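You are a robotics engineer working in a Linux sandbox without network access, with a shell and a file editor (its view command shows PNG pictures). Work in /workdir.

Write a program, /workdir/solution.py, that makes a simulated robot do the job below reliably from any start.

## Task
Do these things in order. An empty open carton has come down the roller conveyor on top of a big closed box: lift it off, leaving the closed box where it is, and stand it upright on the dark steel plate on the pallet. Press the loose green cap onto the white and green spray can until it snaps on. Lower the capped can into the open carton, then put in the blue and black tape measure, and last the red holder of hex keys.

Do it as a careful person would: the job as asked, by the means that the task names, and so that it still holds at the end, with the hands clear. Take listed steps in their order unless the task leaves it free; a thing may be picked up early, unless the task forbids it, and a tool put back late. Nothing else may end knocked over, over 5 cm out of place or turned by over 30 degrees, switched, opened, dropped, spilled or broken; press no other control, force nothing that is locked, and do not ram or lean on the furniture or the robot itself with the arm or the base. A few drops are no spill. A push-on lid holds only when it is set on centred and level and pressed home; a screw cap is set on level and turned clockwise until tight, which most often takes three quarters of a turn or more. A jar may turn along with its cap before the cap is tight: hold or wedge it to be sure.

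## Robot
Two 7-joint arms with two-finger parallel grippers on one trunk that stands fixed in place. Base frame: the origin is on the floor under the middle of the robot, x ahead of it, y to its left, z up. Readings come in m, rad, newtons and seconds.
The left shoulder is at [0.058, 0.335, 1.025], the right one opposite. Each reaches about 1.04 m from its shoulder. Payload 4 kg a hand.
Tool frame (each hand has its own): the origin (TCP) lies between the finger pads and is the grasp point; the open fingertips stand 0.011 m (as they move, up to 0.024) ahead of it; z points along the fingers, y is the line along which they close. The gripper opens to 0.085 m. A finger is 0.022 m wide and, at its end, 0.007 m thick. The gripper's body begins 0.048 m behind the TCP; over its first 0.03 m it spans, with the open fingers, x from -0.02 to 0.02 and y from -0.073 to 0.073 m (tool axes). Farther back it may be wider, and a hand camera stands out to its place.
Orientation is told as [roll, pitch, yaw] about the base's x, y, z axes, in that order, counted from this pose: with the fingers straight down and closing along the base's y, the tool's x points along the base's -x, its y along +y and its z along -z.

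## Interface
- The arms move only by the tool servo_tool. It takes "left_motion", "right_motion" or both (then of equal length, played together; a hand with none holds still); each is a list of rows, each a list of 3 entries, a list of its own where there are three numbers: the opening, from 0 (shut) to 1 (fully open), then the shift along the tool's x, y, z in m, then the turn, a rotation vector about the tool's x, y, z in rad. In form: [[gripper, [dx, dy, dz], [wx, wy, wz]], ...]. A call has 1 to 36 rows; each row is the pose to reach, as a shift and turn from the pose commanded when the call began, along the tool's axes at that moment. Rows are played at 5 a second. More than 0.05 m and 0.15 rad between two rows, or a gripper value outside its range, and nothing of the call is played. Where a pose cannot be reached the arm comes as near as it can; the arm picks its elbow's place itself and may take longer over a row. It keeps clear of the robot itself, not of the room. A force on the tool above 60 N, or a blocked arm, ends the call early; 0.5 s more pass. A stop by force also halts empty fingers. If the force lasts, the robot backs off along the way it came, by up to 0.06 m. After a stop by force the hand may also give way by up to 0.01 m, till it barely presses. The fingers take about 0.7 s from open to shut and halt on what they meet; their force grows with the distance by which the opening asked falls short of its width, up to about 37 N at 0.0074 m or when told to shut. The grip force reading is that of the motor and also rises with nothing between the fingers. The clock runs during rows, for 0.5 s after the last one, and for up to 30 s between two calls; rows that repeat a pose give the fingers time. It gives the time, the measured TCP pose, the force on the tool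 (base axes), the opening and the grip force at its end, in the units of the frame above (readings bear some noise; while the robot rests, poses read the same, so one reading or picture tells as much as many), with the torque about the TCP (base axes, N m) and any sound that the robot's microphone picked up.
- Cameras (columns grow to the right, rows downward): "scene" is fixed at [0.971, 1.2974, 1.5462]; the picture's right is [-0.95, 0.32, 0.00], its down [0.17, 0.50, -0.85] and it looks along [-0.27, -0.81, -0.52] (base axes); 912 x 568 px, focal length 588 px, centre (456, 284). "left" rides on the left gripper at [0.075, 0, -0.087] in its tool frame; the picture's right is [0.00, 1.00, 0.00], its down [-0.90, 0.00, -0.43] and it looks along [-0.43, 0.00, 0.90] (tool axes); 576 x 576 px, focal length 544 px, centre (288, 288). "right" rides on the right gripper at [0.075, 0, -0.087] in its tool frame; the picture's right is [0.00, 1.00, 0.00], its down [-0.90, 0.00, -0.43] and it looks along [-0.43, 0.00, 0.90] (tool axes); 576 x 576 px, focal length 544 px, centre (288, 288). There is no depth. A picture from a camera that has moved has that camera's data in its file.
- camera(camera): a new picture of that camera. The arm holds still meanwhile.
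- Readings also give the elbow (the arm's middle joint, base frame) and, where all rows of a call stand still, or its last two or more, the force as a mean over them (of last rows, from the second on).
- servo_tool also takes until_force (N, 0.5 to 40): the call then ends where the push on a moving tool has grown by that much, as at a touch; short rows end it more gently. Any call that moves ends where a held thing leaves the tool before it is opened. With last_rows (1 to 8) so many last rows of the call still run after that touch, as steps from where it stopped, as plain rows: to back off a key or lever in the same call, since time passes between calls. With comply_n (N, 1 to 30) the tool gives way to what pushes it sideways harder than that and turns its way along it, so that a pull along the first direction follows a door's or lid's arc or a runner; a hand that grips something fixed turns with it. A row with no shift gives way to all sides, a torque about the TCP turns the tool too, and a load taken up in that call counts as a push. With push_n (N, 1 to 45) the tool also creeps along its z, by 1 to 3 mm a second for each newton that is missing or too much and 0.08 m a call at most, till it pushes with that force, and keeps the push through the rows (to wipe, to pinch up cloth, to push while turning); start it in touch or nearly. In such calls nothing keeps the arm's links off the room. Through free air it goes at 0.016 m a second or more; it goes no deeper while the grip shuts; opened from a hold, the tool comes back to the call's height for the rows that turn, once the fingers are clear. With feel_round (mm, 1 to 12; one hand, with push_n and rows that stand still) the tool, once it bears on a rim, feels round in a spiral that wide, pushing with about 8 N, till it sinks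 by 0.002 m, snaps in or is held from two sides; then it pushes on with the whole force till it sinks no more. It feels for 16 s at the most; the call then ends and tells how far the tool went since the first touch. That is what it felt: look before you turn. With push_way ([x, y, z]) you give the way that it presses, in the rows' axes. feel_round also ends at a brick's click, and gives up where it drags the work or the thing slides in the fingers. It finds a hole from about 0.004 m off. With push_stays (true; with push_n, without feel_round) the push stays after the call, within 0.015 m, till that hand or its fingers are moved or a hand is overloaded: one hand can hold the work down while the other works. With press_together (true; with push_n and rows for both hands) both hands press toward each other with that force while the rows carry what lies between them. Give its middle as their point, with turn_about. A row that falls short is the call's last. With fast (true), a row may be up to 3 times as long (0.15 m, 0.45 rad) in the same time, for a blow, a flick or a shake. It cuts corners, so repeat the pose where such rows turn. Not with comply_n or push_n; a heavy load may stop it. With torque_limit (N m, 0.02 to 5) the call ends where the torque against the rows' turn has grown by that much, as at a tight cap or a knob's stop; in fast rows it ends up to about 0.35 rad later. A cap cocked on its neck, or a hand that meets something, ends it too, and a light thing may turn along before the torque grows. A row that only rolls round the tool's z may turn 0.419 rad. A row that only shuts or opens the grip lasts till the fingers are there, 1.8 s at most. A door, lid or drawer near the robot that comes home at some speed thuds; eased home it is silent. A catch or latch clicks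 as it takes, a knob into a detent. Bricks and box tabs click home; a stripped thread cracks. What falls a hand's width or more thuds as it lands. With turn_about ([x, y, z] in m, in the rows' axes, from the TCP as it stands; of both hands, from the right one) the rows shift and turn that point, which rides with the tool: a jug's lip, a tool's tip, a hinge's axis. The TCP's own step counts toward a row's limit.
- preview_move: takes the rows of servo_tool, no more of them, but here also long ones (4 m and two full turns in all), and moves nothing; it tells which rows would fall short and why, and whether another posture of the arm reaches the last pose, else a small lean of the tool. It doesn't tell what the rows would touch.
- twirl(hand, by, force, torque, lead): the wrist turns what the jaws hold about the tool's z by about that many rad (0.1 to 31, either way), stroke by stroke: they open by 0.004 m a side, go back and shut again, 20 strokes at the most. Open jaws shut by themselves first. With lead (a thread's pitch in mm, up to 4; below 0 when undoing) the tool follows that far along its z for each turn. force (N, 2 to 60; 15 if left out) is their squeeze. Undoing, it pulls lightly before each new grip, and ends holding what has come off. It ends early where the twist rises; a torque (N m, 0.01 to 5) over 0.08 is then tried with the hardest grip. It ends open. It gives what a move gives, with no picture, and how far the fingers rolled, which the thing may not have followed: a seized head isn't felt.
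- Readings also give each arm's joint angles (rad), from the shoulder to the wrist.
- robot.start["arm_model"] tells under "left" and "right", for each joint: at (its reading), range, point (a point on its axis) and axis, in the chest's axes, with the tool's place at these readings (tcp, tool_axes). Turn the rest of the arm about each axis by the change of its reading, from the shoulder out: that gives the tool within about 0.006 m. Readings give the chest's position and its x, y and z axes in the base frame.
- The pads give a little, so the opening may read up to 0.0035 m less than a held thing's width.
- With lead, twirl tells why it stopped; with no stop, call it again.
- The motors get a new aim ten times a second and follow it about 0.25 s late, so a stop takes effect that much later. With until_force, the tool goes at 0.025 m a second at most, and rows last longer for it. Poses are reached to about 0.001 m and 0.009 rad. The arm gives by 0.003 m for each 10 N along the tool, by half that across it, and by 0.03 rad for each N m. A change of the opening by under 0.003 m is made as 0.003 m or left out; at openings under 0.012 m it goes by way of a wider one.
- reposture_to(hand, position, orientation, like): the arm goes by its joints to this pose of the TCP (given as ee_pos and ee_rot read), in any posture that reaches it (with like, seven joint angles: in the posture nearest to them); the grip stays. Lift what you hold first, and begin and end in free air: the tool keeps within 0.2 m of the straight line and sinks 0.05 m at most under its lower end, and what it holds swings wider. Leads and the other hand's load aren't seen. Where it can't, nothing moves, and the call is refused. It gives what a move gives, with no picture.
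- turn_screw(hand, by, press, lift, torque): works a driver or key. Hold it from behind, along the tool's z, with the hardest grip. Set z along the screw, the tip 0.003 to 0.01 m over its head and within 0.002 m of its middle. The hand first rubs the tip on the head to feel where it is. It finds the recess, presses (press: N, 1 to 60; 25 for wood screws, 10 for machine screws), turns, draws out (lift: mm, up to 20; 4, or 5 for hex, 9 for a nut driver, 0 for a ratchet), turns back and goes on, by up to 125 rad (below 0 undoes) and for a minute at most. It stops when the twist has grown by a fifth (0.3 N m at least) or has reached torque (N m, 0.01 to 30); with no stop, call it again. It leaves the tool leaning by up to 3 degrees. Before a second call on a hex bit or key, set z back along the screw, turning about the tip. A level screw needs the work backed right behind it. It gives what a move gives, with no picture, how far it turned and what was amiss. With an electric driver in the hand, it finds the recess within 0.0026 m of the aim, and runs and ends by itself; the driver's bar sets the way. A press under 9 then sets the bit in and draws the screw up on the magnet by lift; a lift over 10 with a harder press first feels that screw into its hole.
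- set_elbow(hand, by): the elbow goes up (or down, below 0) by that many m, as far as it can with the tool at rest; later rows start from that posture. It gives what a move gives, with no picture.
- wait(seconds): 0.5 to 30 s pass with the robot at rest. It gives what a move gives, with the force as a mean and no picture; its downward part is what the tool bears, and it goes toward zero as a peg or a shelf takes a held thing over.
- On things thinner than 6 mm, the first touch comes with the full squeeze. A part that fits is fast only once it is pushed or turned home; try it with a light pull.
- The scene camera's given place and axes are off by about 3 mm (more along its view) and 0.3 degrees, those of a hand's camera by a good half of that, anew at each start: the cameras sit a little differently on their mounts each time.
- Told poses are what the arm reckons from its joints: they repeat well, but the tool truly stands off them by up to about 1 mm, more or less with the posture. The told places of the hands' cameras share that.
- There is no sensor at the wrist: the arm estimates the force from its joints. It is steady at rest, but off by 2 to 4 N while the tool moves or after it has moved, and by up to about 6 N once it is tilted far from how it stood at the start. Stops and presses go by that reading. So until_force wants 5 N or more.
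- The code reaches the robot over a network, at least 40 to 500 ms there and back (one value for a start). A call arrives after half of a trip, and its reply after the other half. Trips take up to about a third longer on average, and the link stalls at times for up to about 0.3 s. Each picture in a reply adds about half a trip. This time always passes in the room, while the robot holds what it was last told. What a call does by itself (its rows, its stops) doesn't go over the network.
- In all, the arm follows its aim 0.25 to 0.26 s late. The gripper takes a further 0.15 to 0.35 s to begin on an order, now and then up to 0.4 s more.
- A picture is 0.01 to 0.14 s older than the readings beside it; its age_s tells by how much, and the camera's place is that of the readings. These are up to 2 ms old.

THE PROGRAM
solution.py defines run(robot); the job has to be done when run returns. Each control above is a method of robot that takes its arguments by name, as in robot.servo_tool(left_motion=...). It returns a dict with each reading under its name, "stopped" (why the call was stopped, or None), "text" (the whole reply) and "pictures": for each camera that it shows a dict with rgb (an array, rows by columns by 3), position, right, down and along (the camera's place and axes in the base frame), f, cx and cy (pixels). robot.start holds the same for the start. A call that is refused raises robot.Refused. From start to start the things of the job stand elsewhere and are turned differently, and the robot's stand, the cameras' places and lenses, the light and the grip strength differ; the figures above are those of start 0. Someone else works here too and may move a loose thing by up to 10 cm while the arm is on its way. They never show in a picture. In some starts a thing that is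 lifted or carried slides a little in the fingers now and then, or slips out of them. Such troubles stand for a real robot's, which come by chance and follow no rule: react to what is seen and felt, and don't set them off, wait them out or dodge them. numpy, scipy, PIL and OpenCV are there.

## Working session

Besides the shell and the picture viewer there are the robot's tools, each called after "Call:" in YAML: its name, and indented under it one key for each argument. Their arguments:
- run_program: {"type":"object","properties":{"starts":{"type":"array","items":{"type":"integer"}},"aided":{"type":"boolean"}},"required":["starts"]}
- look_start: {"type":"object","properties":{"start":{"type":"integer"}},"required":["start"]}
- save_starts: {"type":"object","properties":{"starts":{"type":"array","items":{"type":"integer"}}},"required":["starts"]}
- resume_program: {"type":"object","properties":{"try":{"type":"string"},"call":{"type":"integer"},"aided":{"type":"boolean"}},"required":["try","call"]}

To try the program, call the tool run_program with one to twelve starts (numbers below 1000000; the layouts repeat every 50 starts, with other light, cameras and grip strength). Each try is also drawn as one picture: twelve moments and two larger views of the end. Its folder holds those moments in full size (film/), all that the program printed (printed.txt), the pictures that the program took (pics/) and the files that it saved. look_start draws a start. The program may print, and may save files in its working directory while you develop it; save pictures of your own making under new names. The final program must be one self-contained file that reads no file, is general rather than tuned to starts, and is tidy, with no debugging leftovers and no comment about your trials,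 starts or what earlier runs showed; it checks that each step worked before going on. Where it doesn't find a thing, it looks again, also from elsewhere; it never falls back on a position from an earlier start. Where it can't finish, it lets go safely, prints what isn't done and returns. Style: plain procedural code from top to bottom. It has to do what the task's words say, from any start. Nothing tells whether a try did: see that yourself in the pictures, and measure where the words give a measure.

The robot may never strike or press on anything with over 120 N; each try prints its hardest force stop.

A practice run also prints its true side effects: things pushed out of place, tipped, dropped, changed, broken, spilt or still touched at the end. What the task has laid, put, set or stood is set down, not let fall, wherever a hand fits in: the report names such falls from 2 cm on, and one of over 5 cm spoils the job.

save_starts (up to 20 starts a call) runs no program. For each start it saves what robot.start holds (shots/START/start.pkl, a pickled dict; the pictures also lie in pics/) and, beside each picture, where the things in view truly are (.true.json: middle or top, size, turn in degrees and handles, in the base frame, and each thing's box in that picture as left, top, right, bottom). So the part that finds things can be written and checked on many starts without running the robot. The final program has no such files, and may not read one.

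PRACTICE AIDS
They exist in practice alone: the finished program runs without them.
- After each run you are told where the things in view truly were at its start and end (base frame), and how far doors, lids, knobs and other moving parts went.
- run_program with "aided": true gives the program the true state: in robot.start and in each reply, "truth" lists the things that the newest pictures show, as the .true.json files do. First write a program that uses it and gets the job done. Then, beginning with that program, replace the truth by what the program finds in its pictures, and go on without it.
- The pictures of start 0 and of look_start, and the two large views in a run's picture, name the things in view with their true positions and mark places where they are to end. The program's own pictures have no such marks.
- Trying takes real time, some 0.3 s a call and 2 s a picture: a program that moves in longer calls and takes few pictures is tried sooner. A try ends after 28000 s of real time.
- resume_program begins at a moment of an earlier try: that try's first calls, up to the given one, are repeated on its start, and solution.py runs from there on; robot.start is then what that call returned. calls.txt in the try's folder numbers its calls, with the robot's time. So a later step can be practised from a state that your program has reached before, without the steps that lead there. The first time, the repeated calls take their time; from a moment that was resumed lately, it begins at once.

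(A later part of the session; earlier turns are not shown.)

```bash
cd /workdir; cat > tab.py <<'E'
import json,pickle,numpy as np
# room frame: origin at the plate's near corner, axes as the base's when the plate's yaw is -90
def rot(a): return np.array([[np.cos(a),-np.sin(a)],[np.sin(a),np.cos(a)]])
for s in range(50):
    T={}
    for c in ['scene','left','right']:
        for th in json.load(open(f'shots/{s}/pics/000_{c}.true.json'))['things']: T[th['name']]=th
    d=pickle.load(open(f'shots/{s}/start.pkl','rb'))
    b=T['cardboard box']; a=np.radians(b['yaw']+90); R=rot(a)
    o=np.array(b['centre'][:2])-R@np.array([-0.303,0.632])
    f=lambda p:np.round(R.T@(np.array(p[:2])-o),3)
    out=f"{s:2d} yaw {b['yaw']+90:4.0f} base {f([0,0])} cam {f(d['pictures']['scene']['position'])} {d['pictures']['scene']['position'][2]:.2f} "
    for n in ['open cardboard box','chain lube can','tape measure','hex key set']:
        if n in T: out+=f"| {f(T[n]['centre'])} {(T[n]['yaw']-b['yaw']-90+180)%360-180:4.0f} "
        else: out+='| --- '
    print(out, set(T)-{'open cardboard box','chain lube can','tape measure','hex key set','steel plate','cardboard box'} or '')
E
python3 tab.py
```

```text
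 0 yaw  -45 base [-0.62 -0.36] cam [-0.851  1.244] 1.55 | [-0.307  0.63 ]  -90 | [-0.055 -0.326] -175 | [ 0.177 -0.151]  -52 | [ 0.062 -0.324]   85  
 1 yaw  -45 base [-0.67  -0.311] cam [-0.73   1.253] 1.38 | [-0.306  0.629]  -90 | [ 0.051 -0.39 ]   52 | [ 0.2 -0.1]  152 | [ 0.195 -0.253]  151  
 2 yaw  -45 base [-0.62 -0.36] cam [-0.83  1.54] 1.63 | [-0.307  0.63 ]  -90 | [ 0.118 -0.383]  -35 | [ 0.325 -0.102]  -68 | [ 0.316 -0.259]   20  
 3 yaw  -45 base [-0.62 -0.31] cam [-0.884  1.509] 1.63 | [-0.306  0.631]  -90 | [ 0.177 -0.374]  138 | [ 0.303 -0.104] -127 | [ 0.314 -0.259] -167  
 4 yaw    0 base [-0.67 -0.21] cam [-0.945  1.48 ] 1.61 | [-0.306  0.63 ]  -90 | [-0.072 -0.364]  -11 | [ 0.054 -0.361]  -15 | [ 0.214 -0.415] -164  
 5 yaw  -45 base [-0.62 -0.31] cam [-0.438  1.35 ] 1.62 | [-0.306  0.631]  -90 | [-0.007 -0.491]   91 | [ 0.056 -0.252]  -47 | [ 0.095 -0.428]  102  
 6 yaw  -45 base [-0.62 -0.36] cam [-0.284  1.703] 1.85 | [-0.307  0.63 ]  -90 | [ 0.014 -0.248]  107 | [ 0.217 -0.269] -144 | [ 0.099 -0.421]  -80  
 7 yaw  -45 base [-0.62 -0.36] cam [-0.935  1.131] 1.64 | [-0.307  0.63 ]  -90 | [-0.05  -0.395] -138 | [ 0.248 -0.165]   34 | [ 0.11  -0.098]  -43  
 8 yaw  -45 base [-0.62 -0.36] cam [-0.106  1.507] 1.47 | [-0.307  0.63 ]  -90 | [-0.072 -0.341]  -38 | [ 0.089 -0.219]   10 | [ 0.131 -0.481]  130  
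 9 yaw  -45 base [-0.67  -0.311] cam [-0.718  1.383] 1.50 | [-0.306  0.629]  -90 | [-0.001 -0.305]  -48 | [ 0.082 -0.101]  104 | [ 0.218 -0.304]   41  
10 yaw  -45 base [-0.62 -0.36] cam [-0.976  0.873] 1.68 | [-0.307  0.63 ]  -90 | [ 0.047 -0.274]   55 | [ 0.253 -0.23 ] -148 | [ 0.095 -0.144]  -90  
11 yaw  -45 base [-0.62 -0.36] cam [-0.718  1.214] 1.51 | [-0.307  0.63 ]  -90 | [ 0.082 -0.272]  170 | [ 0.232 -0.157]  143 | [ 0.206 -0.337] -175  
12 yaw  -45 base [-0.62 -0.31] cam [-1.069  1.284] 1.78 | [-0.306  0.631]  -90 | [ 0.211 -0.22 ]  148 | [ 0.086 -0.115]  -45 | [ 0.198 -0.422]  151  
13 yaw  -45 base [-0.62 -0.31] cam [-0.302  1.411] 1.60 | [-0.305  0.63 ]  -90 | [-0.077 -0.411]   -1 | [-0.043 -0.33 ]  -14 | [ 0.255 -0.287]   37  
14 yaw  -45 base [-0.62 -0.36] cam [-0.939  1.47 ] 1.60 | [-0.307  0.63 ]  -90 | [ 0.046 -0.33 ]  165 | [ 0.2   -0.263] -120 | [ 0.304 -0.241]  135  
15 yaw    0 base [-0.62 -0.26] cam [-0.879  1.051] 1.61 | [-0.306  0.63 ]  -90 | [-0.082 -0.418]   70 | [ 0.139 -0.368]    0 | [ 0.261 -0.41 ]  -91  
16 yaw    0 base [-0.57 -0.31] cam [ 1.775 -0.813] 1.27 | [-0.306  0.63 ]  -90 | [ 0.056 -0.35 ]   -1 | [ 0.242 -0.257]  -30 | [ 0.232 -0.148]   72  
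17 yaw    0 base [-0.57 -0.36] cam [-0.208  1.406] 1.68 | [-0.306  0.63 ]  -90 | [ 0.053 -0.324]  -21 | [ 0.192 -0.336]   -8 | [ 0.17 -0.43] -151  
18 yaw  -45 base [-0.62 -0.36] cam [-0.388  1.374] 1.59 | [-0.307  0.63 ]  -90 | [ 0.014 -0.386]  -96 | [ 0.082 -0.298]   75 | [ 0.223 -0.153]  -24  
19 yaw    0 base [-0.57 -0.31] cam [-0.243  1.411] 1.65 | [-0.306  0.63 ]  -90 | [-0.004 -0.46 ]   -9 | [ 0.086 -0.33 ]   33 | [ 0.125 -0.444]  148  
20 yaw  -45 base [-0.62 -0.36] cam [-1.175  2.218] 2.17 | [-0.307  0.63 ]  -90 | [ 0.121 -0.33 ]  -25 | [ 0.159 -0.178]  -77 | [ 0.297 -0.158] -110  
21 yaw  -45 base [-0.62 -0.36] cam [-0.282  1.418] 1.59 | [-0.307  0.63 ]  -90 | [ 0.152 -0.323]  127 | [ 0.152 -0.092]   89 | [ 0.31  -0.199]    9  
22 yaw  -45 base [-0.62 -0.36] cam [-0.998  0.975] 1.44 | [-0.307  0.63 ]  -90 | [-0.058 -0.296] -122 | [ 0.235 -0.207]  -32 | [ 0.097 -0.32 ]   65  
23 yaw  -45 base [-0.62 -0.36] cam [-0.411  1.678] 1.82 | [-0.307  0.63 ]  -90 | [ 0.025 -0.433]    2 | [ 0.256 -0.203] -144 | [ 0.175 -0.283]  -83  
24 yaw  -45 base [-0.62 -0.36] cam [-0.762  1.63 ] 1.49 | [-0.307  0.63 ]  -90 | [ 0.    -0.453]   38 | [ 0.265 -0.212]   95 | [ 0.143 -0.479]   90  
25 yaw  -45 base [-0.62 -0.36] cam [-0.942  0.963] 1.61 | [-0.307  0.63 ]  -90 | [ 0.13  -0.262]   83 | [ 0.269 -0.159]   -9 | [-0.017 -0.366]  138  
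26 yaw    0 base [-0.57 -0.36] cam [-0.996  0.925] 1.56 | [-0.306  0.63 ]  -90 | [-0.021 -0.402]  112 | [ 0.169 -0.285]   48 | [ 0.07  -0.443]   78  
27 yaw  -45 base [-0.62 -0.36] cam [-0.391  1.666] 1.85 | [-0.307  0.63 ]  -90 | [ 0.005 -0.265]   -3 | [ 0.078 -0.35 ]   86 | [ 0.115 -0.219] -173  
28 yaw    0 base [-0.57 -0.36] cam [-0.452  1.312] 1.66 | [-0.306  0.63 ]  -90 | [-0.087 -0.412] -104 | [ 0.138 -0.185] -167 | [ 0.296 -0.335] -143  
29 yaw  -45 base [-0.62 -0.36] cam [-1.225  2.191] 2.15 | [-0.307  0.63 ]  -90 | [ 0.123 -0.113] -118 | [ 0.118 -0.22 ]  -43 | [ 0.333 -0.192]   23  
30 yaw  -45 base [-0.62 -0.36] cam [-0.745  1.197] 1.52 | [-0.307  0.63 ]  -90 | [ 0.021 -0.436] -176 | [ 0.136 -0.274]   49 | [ 0.183 -0.458]  -64  
31 yaw  -45 base [-0.62 -0.31] cam [-0.983  0.88 ] 1.67 | [-0.306  0.631]  -90 | [ 0.106 -0.214]  126 | [ 0.245 -0.173] -120 | [-0.022 -0.341]  159  
32 yaw    0 base [-0.62 -0.26] cam [-0.854  1.139] 1.44 | [-0.306  0.63 ]  -90 | [ 0.016 -0.454]  -93 | [ 0.299 -0.167] -149 | [ 0.188 -0.124]   69  
33 yaw    0 base [-0.57 -0.36] cam [-0.827  1.134] 1.49 | [-0.306  0.63 ]  -90 | [ 0.134 -0.447]   88 | [ 0.123 -0.306]   16 | [-0.073 -0.427]   24  
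34 yaw    0 base [-0.67 -0.11] cam [-0.255  1.441] 1.59 | [-0.306  0.63 ]  -90 | [ 0.19 -0.25]  101 | [ 0.14  -0.341]  158 | [ 0.288 -0.125]  -99  
35 yaw  -45 base [-0.62 -0.36] cam [-0.814  1.145] 1.48 | [-0.307  0.63 ]  -90 | [ 0.147 -0.235]   57 | [ 0.133 -0.148]  168 | [ 0.319 -0.282]   59  
36 yaw  -45 base [-0.62 -0.36] cam [-0.348  1.378] 1.63 | [-0.307  0.63 ]  -90 | [-0.007 -0.333]   38 | [ 0.203 -0.089]   42 | [ 0.172 -0.412] -103  
37 yaw  -45 base [-0.62 -0.36] cam [-0.864  1.122] 1.42 | [-0.307  0.63 ]  -90 | [ 0.063 -0.292]  -37 | [ 0.157 -0.259]  -84 | [ 0.261 -0.153]   49  
38 yaw  -45 base [-0.62 -0.36] cam [-0.171  1.407] 1.69 | [-0.307  0.63 ]  -90 | [ 0.06  -0.183]  109 | [ 0.118 -0.082]   93 | [-0.044 -0.386]  -22  
39 yaw  -45 base [-0.62 -0.36] cam [-0.96   1.534] 1.81 | [-0.307  0.63 ]  -90 | [ 0.097 -0.106]  -12 | [ 0.231 -0.281] -147 | [ 0.07  -0.402] -145  
40 yaw    0 base [-0.67 -0.36] cam [-0.421  1.355] 1.61 | [-0.306  0.63 ]  -90 | [ 0.165 -0.247]  -69 | [ 0.145 -0.096] -149 | [ 0.121 -0.473]  -38  
41 yaw  -45 base [-0.62 -0.36] cam [ 0.779 -1.692] 1.27 | [-0.307  0.63 ]  -90 | [-0.065 -0.271]  -57 | [ 0.206 -0.215]  106 | [ 0.316 -0.149]  173  
42 yaw    0 base [-0.57 -0.36] cam [-0.42   1.358] 1.60 | [-0.306  0.63 ]  -90 | [-0.024 -0.458]  -85 | [ 0.256 -0.226] -111 | [ 0.21  -0.375]   42  
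43 yaw  -45 base [-0.67  -0.311] cam [-0.274  1.504] 1.65 | [-0.306  0.629]  -90 | [-0.074 -0.426]  -98 | [ 0.172 -0.303]   -5 | [ 0.301 -0.135]  -24  
44 yaw  -45 base [-0.62 -0.36] cam [-0.948  1.024] 1.46 | [-0.307  0.63 ]  -90 | [ 0.203 -0.279]  -73 | [ 0.273 -0.132]  174 | [ 0.125 -0.107]  109  
45 yaw  -45 base [-0.62 -0.36] cam [-0.951  1.467] 1.59 | [-0.307  0.63 ]  -90 | [ 0.1   -0.372] -121 | [ 0.133 -0.108]   82 | [ 0.303 -0.213]   45  
46 yaw    0 base [-0.57 -0.31] cam [-0.9    1.507] 1.57 | [-0.306  0.63 ]  -90 | [-0.014 -0.356]  -60 | [ 0.132 -0.115] -106 | [ 0.264 -0.166]  -26  
47 yaw  -45 base [-0.62 -0.36] cam [-1.284  1.112] 1.64 | [-0.307  0.63 ]  -90 | [-0.034 -0.311] -120 | [ 0.266 -0.136]   99 | [ 0.164 -0.378]  146  
48 yaw  -45 base [-0.62 -0.36] cam [ 0.643 -2.051] 1.49 | [-0.307  0.63 ]  -90 | [ 0.083 -0.283]   56 | [ 0.063 -0.096]   -4 | [ 0.031 -0.453]  175  
49 yaw  -45 base [-0.62 -0.36] cam [-1.036  0.813] 1.66 | [-0.307  0.63 ]  -90 | [-0.005 -0.342]   51 | [ 0.263 -0.154]  -50 | [ 0.295 -0.381]  -86  
```

```bash
cd /workdir; cat > lib.py <<'E'
import json,pickle,numpy as np,cv2
def rot(a): return np.array([[np.cos(a),-np.sin(a),0],[np.sin(a),np.cos(a),0],[0,0,1]])
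def truth(s):
    T={}
    for c in ['scene','left','right']:
        for th in json.load(open(f'/workdir/shots/{s}/pics/000_{c}.true.json'))['things']: T[th['name']]=th
    return T
def start(s): return pickle.load(open(f'/workdir/shots/{s}/start.pkl','rb'))
def room(s):
    "p_base = R p_room + o"
    b=truth(s)['cardboard box']; R=rot(np.radians(b['yaw']+90))
    return R,np.array([*b['centre'][:2],0])-R@np.array([-0.303,0.632,0])
def roomcam(s,c):
    R,o=room(s); p=dict(start(s)['pictures'][c])
    p['position']=R.T@(p['position']-o)
    for k in ['right','down','along']: p[k]=R.T@p[k]
    return p
def proj(p,X):
    d=np.asarray(X,float)-p['position']; z=d@p['along']
    return np.stack([p['cx']+p['f']*(d@p['right'])/z,p['cy']+p['f']*(d@p['down'])/z],-1)
def ray(p,u,v):
    return np.asarray(p['along'])+(u-p['cx'])/p['f']*np.asarray(p['right'])+(v-p['cy'])/p['f']*np.asarray(p['down'])
def onz(p,u,v,z):
    r=ray(p,u,v); return p['position']+r*(z-p['position'][2])/r[2]
def topview(p,z,x0,x1,y0,y1,res):
    xs=np.arange(x0,x1,res); ys=np.arange(y1,y0,-res)
    X,Y=np.meshgrid(xs,ys); uv=proj(p,np.stack([X,Y,np.full_like(X,z)],-1)).astype(np.float32)
    return cv2.remap(p['rgb'],uv[...,0]-.5,uv[...,1]-.5,cv2.INTER_LINEAR)
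def loadpic(path):
    p=json.load(open(path[:-4]+'.json'))
    for k in ['position','right','down','along']: p[k]=np.array(p[k])
    p['rgb']=cv2.imread(path)[:,:,::-1].copy()
    return p
E
python3 -c "
from lib import *
ims=[]
for s in [16,41,48,20]:
    im=start(s)['pictures']['scene']['rgb'][:,:,::-1].copy()
    cv2.putText(im,str(s),(5,25),0,1,(0,255,255),2)
    ims.append(im)
cv2.imwrite('v/m.png',np.vstack([np.hstack(ims[i:i+2]) for i in range(0,4,2)]))
"
```

```text
(no output)
```

View /workdir/v/m.png

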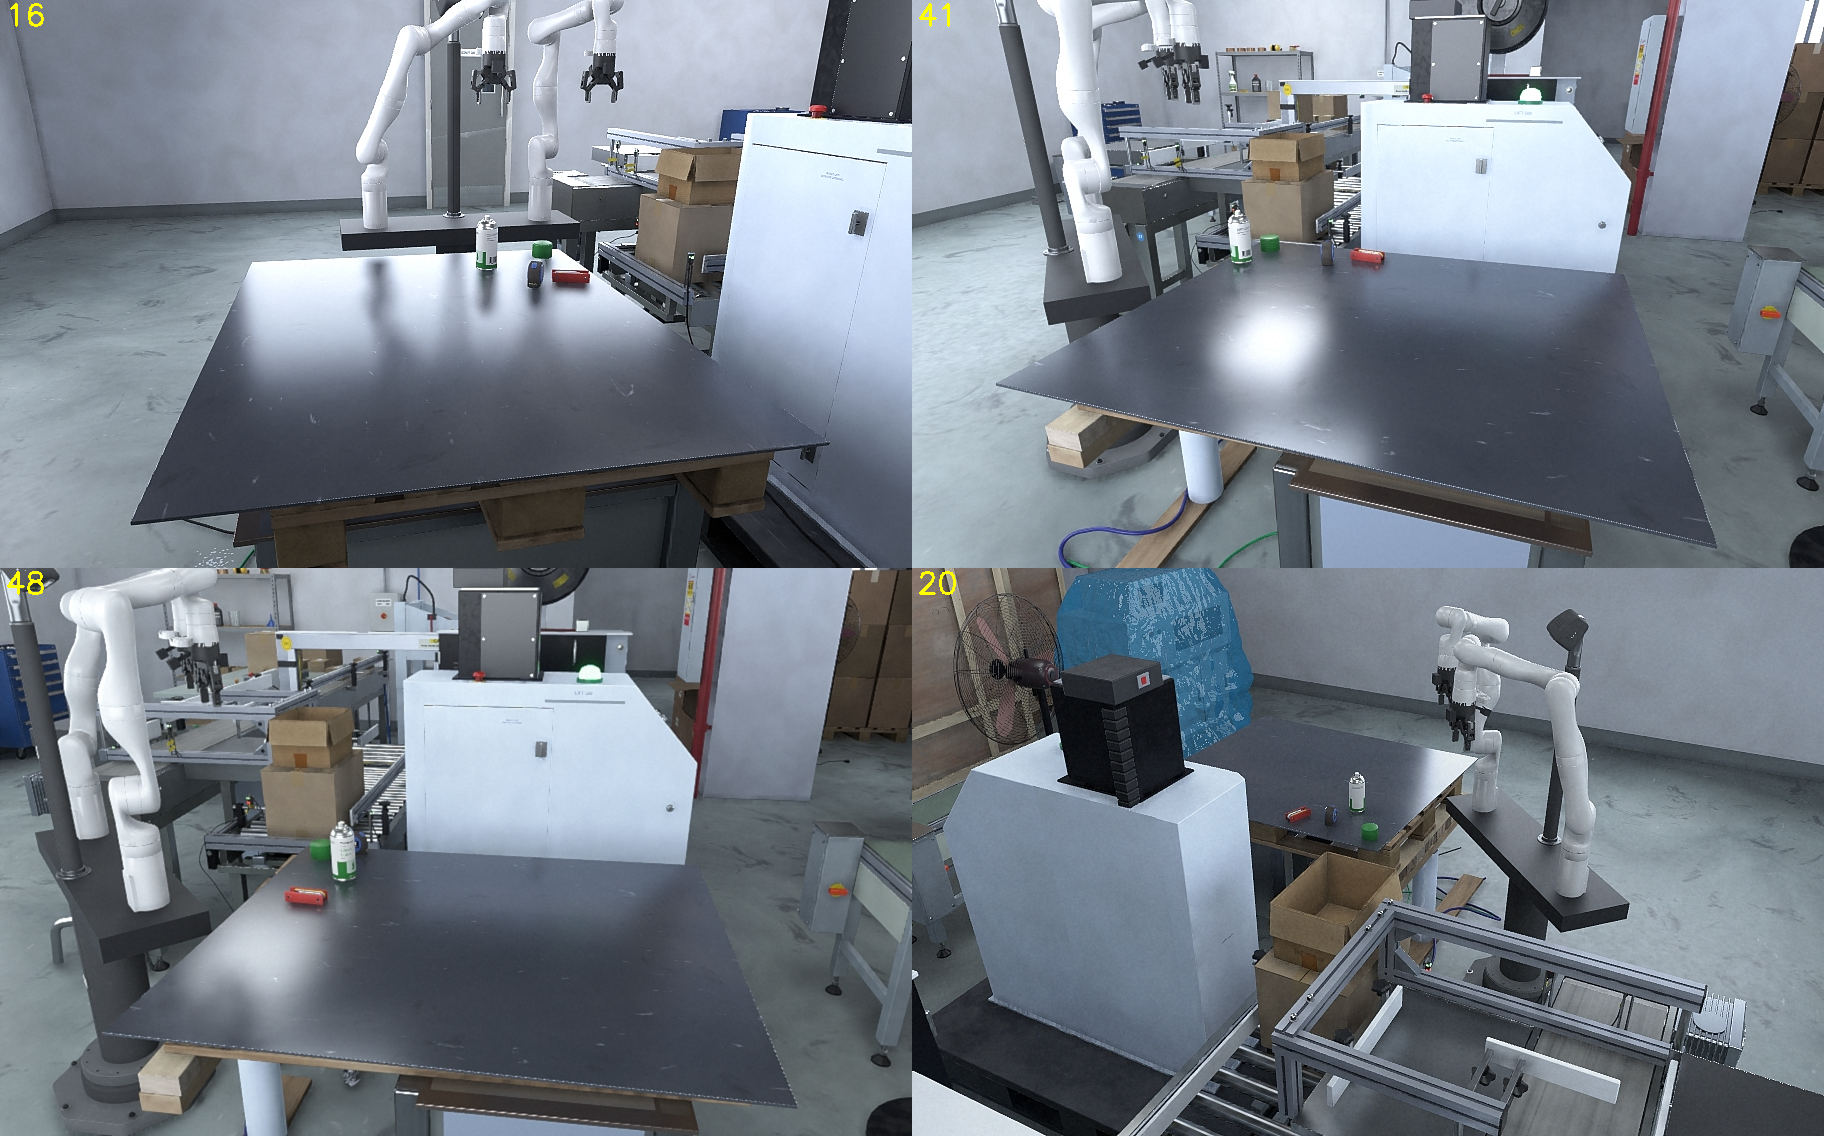

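```bash
cd /workdir; python3 -c "
from lib import *
np.set_printoptions(precision=3,suppress=True)
p=roomcam(16,'scene')
for uv in [(250,263),(131,522),(829,443),(556,250)]: print(onz(p,*uv,0.728))
p=roomcam(41,'scene')
for uv in [(997-912,383),(1716-912,545),(1622-912,273)]: print(onz(p,*uv,0.728))
def tri(obs):
    A=np.zeros((3,3));b=np.zeros(3)
    for s,u,v in obs:
        p=roomcam(s,'scene'); r=ray(p,u,v); r/=np.linalg.norm(r); M=np.eye(3)-np.outer(r,r); A+=M;b+=M@p['position']
    X=np.linalg.solve(A,b); return X,[proj(roomcam(s,'scene'),X)-(u,v) for s,u,v in obs]
print('cab top corners',tri([(1,249,142),(20,1244-912,778-568),(48,404,679-568)]))
print('cab top corners',tri([(1,89,180),(20,1177-912,822-568)]))
print('frame',tri([(1,478,318),(0,407,338),(20,1389-912,904-568)]))
ims=[]
for s in [0,2,4,7,10,12,16,41]:
    ims.append(topview(roomcam(s,'scene'),0.728,-0.3,0.6,-0.8,0.1,0.002)[:450,:450,::-1])
cv2.imwrite('v/m.png',np.vstack([np.hstack(ims[i:i+4]) for i in range(0,8,4)]))
"
```

```text
[-0.133 -1.073  0.728]
[ 1.058 -1.095  0.728]
[ 1.089 -0.065  0.728]
[-0.081 -0.079  0.728]
[-0.143 -1.064  0.728]
[ 1.05  -1.096  0.728]
[ 1.076 -0.067  0.728]
cab top corners (array([0.112, 0.444, 1.183]), [array([ 0.085, -0.594]), array([1.154, 1.08 ]), array([ 1.022, -0.67 ])])
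cab top corners (array([0.126, 0.756, 1.177]), [array([ 1.247, -1.693]), array([-0.565,  0.962])])
frame (array([-0.467,  0.638,  1.015]), [array([-1.956,  0.964]), array([-1.654, -1.264]), array([2.014, 0.203])])
```

View /workdir/v/m.png

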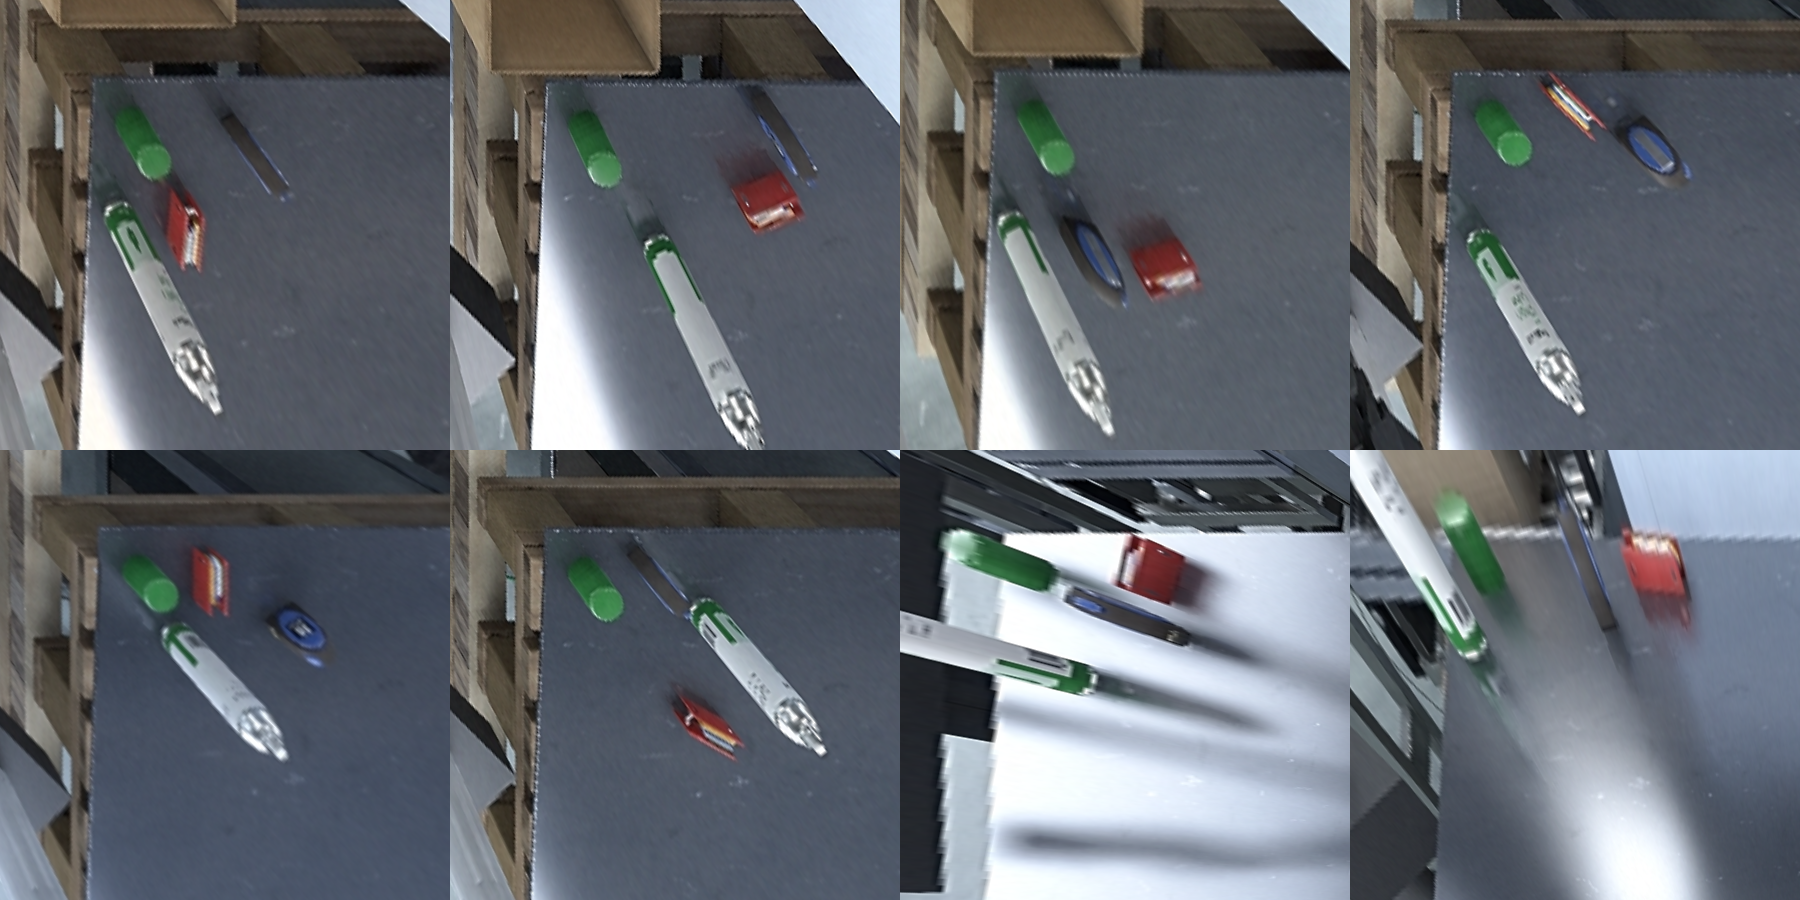

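```bash
cd /workdir
cat > mot.py <<'E'
import numpy as np
from scipy.spatial.transform import Rotation as Rot
DOWN=np.diag([-1.,1,-1])
SH={'left':np.array([.058,.335,1.025]),'right':np.array([.058,-.335,1.025])}
def rz(a): return Rot.from_rotvec([0,0,a]).as_matrix()
def wrap(a): return (a+np.pi)%(2*np.pi)-np.pi
def unit(v): return np.asarray(v,float)/np.linalg.norm(v)
S={}
def note(r):
    S['r']=r; return r
def pose(h):
    r=S['r']; return np.array(r[h+'_ee_pos']),Rot.from_euler('xyz',r[h+'_ee_rot']).as_matrix()@DOWN
def lean_of(R):
    z=R[:,2]; ax=np.cross([0,0,-1],z); n=np.linalg.norm(ax)
    return ax/n*np.arctan2(n,-z[2]) if n>1e-9 else np.zeros(3)
def orient(yaw,lean=(0,0,0)): return Rot.from_rotvec(lean).as_matrix()@rz(yaw)@DOWN
def azim(h,p,z):
    w=p-.31*z-SH[h]; return np.arctan2(w[1],w[0])
def params(h,p,R):
    l=lean_of(R); Y=Rot.from_rotvec(-l).as_matrix()@R@DOWN
    return l,wrap(np.arctan2(Y[1,0],Y[0,0])-azim(h,p,R[:,2])-np.pi)
def path(h,p1,R1,step=.04,turn=.12):
    p0,R0=pose(h); l0,a0=params(h,p0,R0); l1,a1=params(h,p1,R1)
    q7=-S['r'][h+'_joint angles'][6]; a0=q7+wrap(a0-q7)
    def at(t):
        p=p0+(p1-p0)*t; l=l0+(l1-l0)*t; z=Rot.from_rotvec(l).apply([0,0,-1.])
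        return p,orient(a0+(a1-a0)*t+azim(h,p,z)+np.pi,l)
    n=1
    while True:
        P=[at(t) for t in np.linspace(0,1,n+1)]
        if all(np.linalg.norm(b[0]-a[0])<=step and Rot.from_matrix(a[1].T@b[1]).magnitude()<=turn for a,b in zip(P,P[1:])): return P[1:]
        n+=1
def play(robot,h,P,g,**kw):
    for i in range(0,len(P),36):
        p0,R0=pose(h)
        rows=[[g,(R0.T@(p-p0)).tolist(),Rot.from_matrix(R0.T@R).as_rotvec().tolist()] for p,R in P[i:i+36]]
        r=note(robot.servo_tool(**{h+'_motion':rows},**kw))
        if r['stopped']: print('STOP',r['stopped']); break
    return r
def go(robot,h,p,R,g,step=.04,turn=.12,**kw):
    r=play(robot,h,path(h,np.array(p,float),R,step,turn),g,**kw)
    q,Q=pose(h)
    print(h,'t',r['time'],'err',np.round(q-p,4),round(Rot.from_matrix(Q.T@R).magnitude(),3),'q',r[h+'_joint angles'],'el',r[h+'_elbow'],'F',r[h+'_contact_force'],'T',r[h+'_torque'],'w',r[h+'_grip_width'],r[h+'_finger_force'],list(r['pictures']))
    return r
def view(target,dist,az,el):
    "tool pose whose camera looks at target along azimuth az, elevation el below the horizon, camera on top"
    al=np.array([np.cos(az)*np.cos(el),np.sin(az)*np.cos(el),-np.sin(el)])
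    right=np.array([-np.sin(az),np.cos(az),0])*-1
    down=np.cross(al,right)
    C=np.stack([right,down,al],1); Ct=np.array([[0,1,0],[-.9028,0,-.43],[-.43,0,.9028]]).T
    R=Rot.from_matrix(C@Ct.T).as_matrix()
    return np.array(target)-dist*al-R@np.array([.075,0,-.087]),R
E
cat > exp1.py <<'E'
def run(robot):
    note(robot.start)
    print(robot.start.get('truth'))
    T={t['name']:t for t in robot.start['truth']['things']} if isinstance(robot.start['truth'],dict) else {t['name']:t for t in robot.start['truth']}
    c=np.array(T['open cardboard box']['centre']); a=np.radians(T['open cardboard box']['yaw']+90); Rr=rz(a); o=np.array([*c[:2],0])-Rr@[-.306,.63,0]
    B=lambda *p:Rr@np.array(p)+o
    for tgt,d,az,el in [(B(-.306,.55,1.02),.42,60,55),(B(-.306,.456,1.0),.35,10,65),(B(-.306,.456,.98),.33,80,35),(B(-.4,.456,.98),.25,45,40)]:
        p,R=view(tgt,d,np.radians(az)+a,np.radians(el))
        r=go(robot,'left',p,R,1)
        print(r['text'])
        robot.camera(camera='left')
    cap=B(-.035,-.145,.75); can=np.array(T['chain lube can']['centre'])
    for tgt,d,az,el in [(B(.1,-.3,.73),.55,40,75),(cap,.22,60,90),(cap,.22,60,50),(can+[0,0,.07],.22,40,90),(can+[0,0,.03],.25,40,50),(np.array(T['tape measure']['centre']),.25,40,70),(np.array(T['hex key set']['centre']),.3,-20,80)]:
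        p,R=view(tgt,d,np.radians(az)+a,np.radians(el))
        q,_=pose('right')
        if q[2]<1.0: go(robot,'right',[q[0],q[1],1.0],_,1)
        go(robot,'right',[p[0],p[1],max(p[2],1.0)],R,1)
        r=go(robot,'right',p,R,1)
        robot.camera(camera='right')
E
cat mot.py exp1.py > solution.py
```

```text
(no output)
```

Call:
run_program:
  starts: [0]
  aided: true

```text
start 0: the program crashed; ended at 38 s after 22 calls; force stops 0; side effects: none; picture: runs/005_start0/film.png
truly, at the start (base frame, m): open cardboard box middle [0.922, 0.478, 0.93], turned -135.0 degrees; steel plate top [0.63, -0.912, 0.728], turned -135.0 degrees; chain lube can middle [0.424, -0.376, 0.809], turned 140.0 degrees; tape measure middle [0.712, -0.416, 0.761], turned -97.0 degrees; hex key set middle [0.508, -0.457, 0.742], turned 40.0 degrees; cardboard box middle [0.926, 0.477, 0.695], turned -135.0 degrees
truly, at the end (base frame, m): open cardboard box middle [0.922, 0.478, 0.93], turned -135.0 degrees; steel plate top [0.63, -0.912, 0.728], turned -135.0 degrees; chain lube can middle [0.424, -0.376, 0.809], turned 140.0 degrees; tape measure middle [0.712, -0.416, 0.761], turned -97.0 degrees; hex key set middle [0.508, -0.457, 0.742], turned 40.0 degrees; cardboard box middle [0.926, 0.477, 0.695], turned -135.0 degrees
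1, -2.618]
chest position: [-0.0, 0.0001, 1.0249]
chest axes: [[1.0, 0.0001, 0.0], [-0.0001, 1.0, 0.0], [0.0, 0.0, 1.0]]
right t 23.9 err [-0.0545  0.183   0.067 ] 1.945 q [2.25, -0.686, 0.738, 1.524, 0.78, 2.053, 3.063] el [0.2309, -0.53, 1.3531] F [0.5, 0.1, 1.9] T [0.03, 0.04, -0.14] w 0.0852 0.1 []
right t 24.7 err [-0.0547  0.1833  0.066 ] 1.947 q [2.248, -0.684, 0.742, 1.527, 0.78, 2.049, 3.061] el [0.2299, -0.53, 1.354] F [0.5, -0.3, 2.1] T [0.06, 0.05, -0.1] w 0.0852 0.1 []
right t 25.8 err [-0.181 -0.001  0.209] 2.223 q [2.251, -0.695, 0.737, 1.541, 0.787, 2.042, 3.07] el [0.233, -0.5321, 1.3509] F [0.5, 1.3, 0.8] T [-0.16, 0.17, -0.08] w 0.0852 0.0 []
right t 26.8 err [-0.1794  0.0004  0.3445] 2.198 q [2.278, -0.719, 0.721, 1.566, 0.806, 2.049, 3.06] el [0.2429, -0.5341, 1.344] F [0.0, -0.5, -0.8] T [-0.02, 0.0, 0.05] w 0.0852 0.0 []
right t 27.9 err [-0.1177  0.0165  0.2003] 2.245 q [2.288, -0.737, 0.709, 1.583, 0.819, 2.051, 3.065] el [0.2489, -0.5359, 1.339] F [-0.6, 0.3, 0.6] T [-0.21, 0.03, 0.02] w 0.0852 0.1 []
right t 28.8 err [-0.1152  0.0176  0.3761] 2.195 q [2.316, -0.77, 0.684, 1.632, 0.848, 2.051, 3.063] el [0.2621, -0.5391, 1.3301] F [0.9, 1.2, 0.1] T [-0.41, 0.19, -0.13] w 0.0852 0.0 []
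right t 29.9 err [-0.0346  0.1043  0.188 ] 1.786 q [2.313, -0.777, 0.679, 1.642, 0.848, 2.047, 3.065] el [0.262, -0.5411, 1.3282] F [1.5, 0.5, 0.8] T [-0.22, 0.44, 0.05] w 0.0852 0.0 []
right t 30.7 err [-0.0347  0.1045  0.1968] 1.771 q [2.313, -0.784, 0.674, 1.656, 0.852, 2.044, 3.07] el [0.2638, -0.5419, 1.3259] F [1.1, -0.1, 1.1] T [-0.1, 0.33, 0.07] w 0.0852 0.0 []
Traceback (most recent call last):
  File "solution.py", line 69, in run
    go(robot,'right',[p[0],p[1],max(p[2],1.0)],R,1)
    ~~^^^^^^^^^^^^^^^^^^^^^^^^^^^^^^^^^^^^^^^^^^^^^
  File "solution.py", line 41, in go
    r=play(robot,h,path(h,np.array(p,float),R,step,turn),g,**kw)
  File "solution.py", line 37, in play
    r=note(robot.servo_tool(**{h+'_motion':rows},**kw))
           ~~~~~~~~~~~~~~~~^^^^^^^^^^^^^^^^^^^^^^^^^^^
Refused: row 1 steps farther than a row can; nothing moved
```

```bash
cd /workdir; ls runs/005_start0 runs/005_start0/pics; grep -E "^(left|right) t" runs/005_start0/printed.txt | head -5; head -c 1500 runs/005_start0/calls.txt; cat > mon.py <<'E'
import sys,cv2,numpy as np
def mon(paths,cols=3,scale=1.0,out='/workdir/v/m.png'):
    ims=[]
    for p in paths:
        im=cv2.imread(p) if isinstance(p,str) else p
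        if scale!=1: im=cv2.resize(im,None,fx=scale,fy=scale,interpolation=cv2.INTER_AREA if scale<1 else cv2.INTER_CUBIC)
        im=np.ascontiguousarray(im)
        if isinstance(p,str): cv2.putText(im,p.split('/')[-1][:-4],(3,14),0,.5,(0,255,255),1)
        ims.append(im)
    H=max(i.shape[0] for i in ims);W=max(i.shape[1] for i in ims)
    ims=[np.pad(i,((0,H-i.shape[0]),(0,W-i.shape[1]),(0,0))) for i in ims]
    cols=min(cols,len(ims))
    while len(ims)%cols: ims.append(np.zeros_like(ims[0]))
    cv2.imwrite(out,np.vstack([np.hstack(ims[i:i+cols]) for i in range(0,len(ims),cols)]))
if __name__=='__main__': mon(sys.argv[3:],int(sys.argv[1]),float(sys.argv[2]))
E
python3 mon.py 2 1 $(ls runs/005_start0/pics/*left.png | tail -4)
```

```text
runs/005_start0:
calls.txt
film
film.png
pics
printed.txt
solution.py

runs/005_start0/pics:
000_left.json
000_left.png
000_right.json
000_right.png
000_scene.json
000_scene.png
003_left.json
003_left.png
005_left.json
005_left.png
008_left.json
008_left.png
010_left.json
010_left.png
014_right.json
014_right.png
017_right.json
017_right.png
020_right.json
020_right.png
024_right.json
024_right.png
left t 6.1 err [-0.0003 -0.0007 -0.0006] 0.005 q [-0.07, 0.099, -0.176, 1.587, 0.688, 0.534, -0.784] el [0.1, 0.3381, 1.4439] F [-0.4, 5.0, -1.5] T [-0.13, -0.32, -0.72] w 0.0852 0.0 []
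left t 9.2 err [0.0002 0.001  0.0006] 0.005 q [-0.976, 0.613, -0.986, 1.108, -0.154, 1.025, 0.904] el [0.1861, 0.5321, 1.372] F [-0.9, 2.4, -2.6] T [-0.29, -0.44, -0.33] w 0.0852 0.2 []
left t 14.2 err [-0.0004 -0.0004  0.001 ] 0.009 q [0.738, 0.56, 0.089, 1.916, 1.679, 1.213, -2.478] el [0.229, 0.1829, 1.381] F [0.8, 4.3, 0.2] T [0.02, 0.08, -0.66] w 0.0852 0.1 []
left t 17.9 err [-0.001   0.0003 -0.0006] 0.005 q [-1.168, 0.703, -1.166, 2.389, 3.053, 0.876, -2.44] el [0.1559, 0.5799, 1.3499] F [0.4, 3.4, -1.1] T [0.06, -0.31, -0.8] w 0.0852 0.2 []
right t 23.9 err [-0.0545  0.183   0.067 ] 1.945 q [2.25, -0.686, 0.738, 1.524, 0.78, 2.053, 3.063] el [0.2309, -0.53, 1.3531] F [0.5, 0.1, 1.9] T [0.03, 0.04, -0.14] w 0.0852 0.1 []
1 6.1 s servo_tool
2 6.2 s camera
3 9.2 s servo_tool
4 9.3 s camera
5 14.2 s servo_tool
6 14.3 s camera
7 17.9 s servo_tool
8 18.1 s camera
9 23.9 s servo_tool
10 24.7 s servo_tool
11 24.9 s camera
12 25.8 s servo_tool
13 26.8 s servo_tool
14 26.9 s camera
15 27.9 s servo_tool
16 28.8 s servo_tool
17 28.9 s camera
18 29.9 s servo_tool
19 30.7 s servo_tool
20 30.9 s camera
21 38.2 s servo_tool
```

View /workdir/v/m.png

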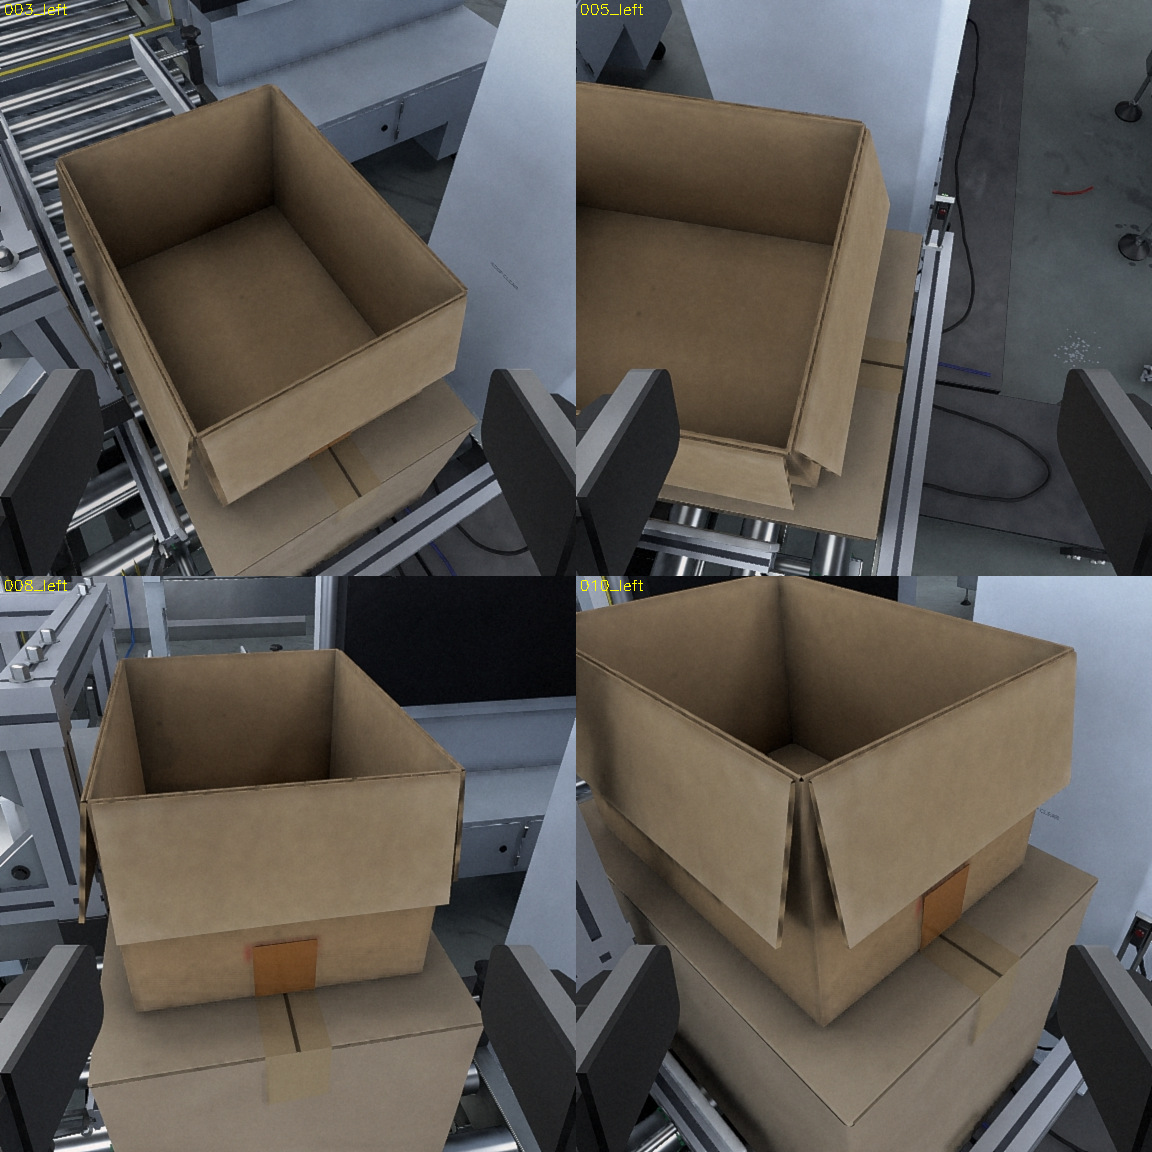

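```bash
cd /workdir; cat >> lib.py <<'E'
def tri(obs):
    A=np.zeros((3,3));b=np.zeros(3)
    for p,u,v in obs:
        r=ray(p,u,v); r/=np.linalg.norm(r); M=np.eye(3)-np.outer(r,r); A+=M;b+=M@p['position']
    X=np.linalg.solve(A,b); return X,np.abs([proj(p,X)-(u,v) for p,u,v in obs]).max()
np.set_printoptions(precision=4,suppress=True,linewidth=150)
E
python3 -c "
from lib import *
a,b,c,d=[loadpic(f'runs/005_start0/pics/{n}_left.png') for n in ['003','005','008','010']]
R,o=room(0)
def t(n,obs):
    X,e=tri(obs); print(n,R.T@(X-o)-[-.3065,.63,0],e)
t('nl',[(a,196,436),(b,212,450),(c,88,224),(d,225,203)])
t('nr',[(a,466,291),(b,288,122),(c,464,193),(d,499,72)])
t('fr',[(a,271,85),(c,339,73)])
t('fl',[(a,56,159),(c,119,82)])
t('flap nl',[(a,226,504),(b,265,474),(c,117,369),(d,276,371)])
t('flap nr',[(a,456,366),(b,313,205),(c,449,328),(d,494,210)])
t('flap left n',[(a,185,487),(b,217,510),(c,82,346),(d,201,371)])
t('bottom nl',[(c,133,434),(d,247,449)])
t('box nl',[(c,89,510),(d,275,548),(b,302,538)])
t('floor fr',[(a,274,203),(d,216,167)])
"
python3 - <<'E'
s=open('/workdir/mot.py').read()
s=s.replace("q7=-S['r'][h+'_joint angles'][6]","q7=S['r'][h+'_joint angles'][6]*(-1 if h=='left' else 1)")
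open('/workdir/mot.py','w').write(s)
s=open('/workdir/exp1.py').read()
s=s.replace("[(B(-.306,.55,1.02),.42,60,55),(B(-.306,.456,1.0),.35,10,65),(B(-.306,.456,.98),.33,80,35),(B(-.4,.456,.98),.25,45,40)]","[]")
open('/workdir/exp1.py','w').write(s)
E
cat mot.py exp1.py > solution.py
```

```text
nl [-0.1117 -0.1516  1.0217] 0.7984483575899048
nr [ 0.1157 -0.1517  1.0218] 1.3535804241536198
fr [0.1144 0.1544 1.0206] 1.2616284652207241
fl [-0.1149  0.1522  1.0229] 0.02680627331795904
flap nl [-0.1098 -0.1767  0.9337] 2.7354107805703904
flap nr [ 0.1142 -0.1733  0.9295] 2.0806021655280347
flap left n [-0.1348 -0.1491  0.9319] 3.3399074466458387
bottom nl [-0.1141 -0.1546  0.8472] 0.9999257426790109
box nl [-0.1417 -0.2089  0.8407] 1.4593254076816038
floor fr [0.1126 0.1563 0.8426] 0.1738023867065408
```

Call:
run_program:
  starts: [0]
  aided: true

```text
start 0: the program crashed; ended at 39 s after 18 calls; force stops 0; side effects: none; picture: runs/006_start0/film.png
truly, at the start (base frame, m): open cardboard box middle [0.922, 0.478, 0.93], turned -135.0 degrees; steel plate top [0.63, -0.912, 0.728], turned -135.0 degrees; chain lube can middle [0.424, -0.376, 0.809], turned 140.0 degrees; tape measure middle [0.712, -0.416, 0.761], turned -97.0 degrees; hex key set middle [0.508, -0.457, 0.742], turned 40.0 degrees; cardboard box middle [0.926, 0.477, 0.695], turned -135.0 degrees
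truly, at the end (base frame, m): open cardboard box middle [0.922, 0.478, 0.93], turned -135.0 degrees; steel plate top [0.63, -0.912, 0.728], turned -135.0 degrees; chain lube can middle [0.424, -0.376, 0.809], turned 140.0 degrees; tape measure middle [0.712, -0.416, 0.761], turned -97.0 degrees; hex key set middle [0.508, -0.457, 0.742], turned 40.0 degrees; cardboard box middle [0.926, 0.477, 0.695], turned -135.0 degrees; lid middle [0.573, -0.262, 0.751], turned -135.0 degrees
, 0.614, 0.258] el [0.1389, -0.333, 1.438] F [0.0, -1.0, -0.1] T [-0.14, 0.09, -0.15] w 0.0852 0.0 []
right t 13.2 err [ 0.0004  0.0016 -0.0011] 0.004 q [-0.031, 0.456, -0.136, 2.131, -0.187, 0.122, 0.368] el [0.244, -0.341, 1.4029] F [1.9, -0.1, -0.5] T [0.0, 0.37, -0.01] w 0.0852 0.0 []
right t 14.8 err [-0.0006  0.0003  0.0008] 0.002 q [0.026, 0.187, -0.056, 1.915, -0.126, 0.607, 0.274] el [0.1377, -0.3331, 1.4382] F [0.6, -1.4, -0.1] T [-0.04, 0.16, -0.27] w 0.0852 0.1 []
right t 18.2 err [0.0155 0.0032 0.0007] 0.166 q [-1.272, 0.333, -1.391, 2.525, -0.145, -0.414, 0.517] el [0.0879, -0.459, 1.4239] F [0.9, -1.3, 0.0] T [0.0, 0.58, 0.02] w 0.0852 0.1 []
right t 19.1 err [0.0161 0.0037 0.1839] 0.166 q [-1.253, 0.365, -1.398, 2.529, -0.225, -0.433, 0.602] el [0.0949, -0.47, 1.4199] F [1.5, -0.5, 1.4] T [-0.23, 0.57, 0.08] w 0.0852 0.0 []
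right t 20.2 err [ 0.0002 -0.0002  0.0005] 0.002 q [-1.272, 0.358, -1.414, 2.524, -0.225, -0.421, 0.597] el [0.0911, -0.469, 1.4211] F [0.9, -1.1, 0.8] T [-0.09, 0.5, 0.06] w 0.0852 0.0 []
right t 22.4 err [-0.0004 -0.0004 -0.0005] 0.007 q [-2.627, 0.18, -2.485, 2.257, 0.14, 0.581, -0.024] el [-0.0103, -0.3501, 1.4401] F [1.5, 1.5, -0.4] T [-0.15, 0.52, -0.33] w 0.0852 0.1 []
right t 23.2 err [ 0.0004 -0.0004  0.0003] 0.006 q [-2.606, 0.15, -2.447, 2.274, 0.11, 0.548, 0.009] el [0.001, -0.3459, 1.441] F [0.8, 1.1, 1.0] T [-0.22, 0.46, 0.16] w 0.0852 0.0 []
right t 24.3 err [-0.0004  0.0003 -0.0006] 0.002 q [-2.606, 0.173, -2.464, 2.25, 0.136, 0.59, -0.023] el [-0.008, -0.351, 1.4399] F [1.0, 0.3, 0.5] T [-0.12, 0.52, -0.12] w 0.0852 0.0 []
Traceback (most recent call last):
  File "solution.py", line 69, in run
    go(robot,'right',[p[0],p[1],max(p[2],1.0)],R,1)
    ~~^^^^^^^^^^^^^^^^^^^^^^^^^^^^^^^^^^^^^^^^^^^^^
  File "solution.py", line 41, in go
    r=play(robot,h,path(h,np.array(p,float),R,step,turn),g,**kw)
  File "solution.py", line 37, in play
    r=note(robot.servo_tool(**{h+'_motion':rows},**kw))
           ~~~~~~~~~~~~~~~~^^^^^^^^^^^^^^^^^^^^^^^^^^^
Refused: row 1 steps farther than a row can; nothing moved
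```

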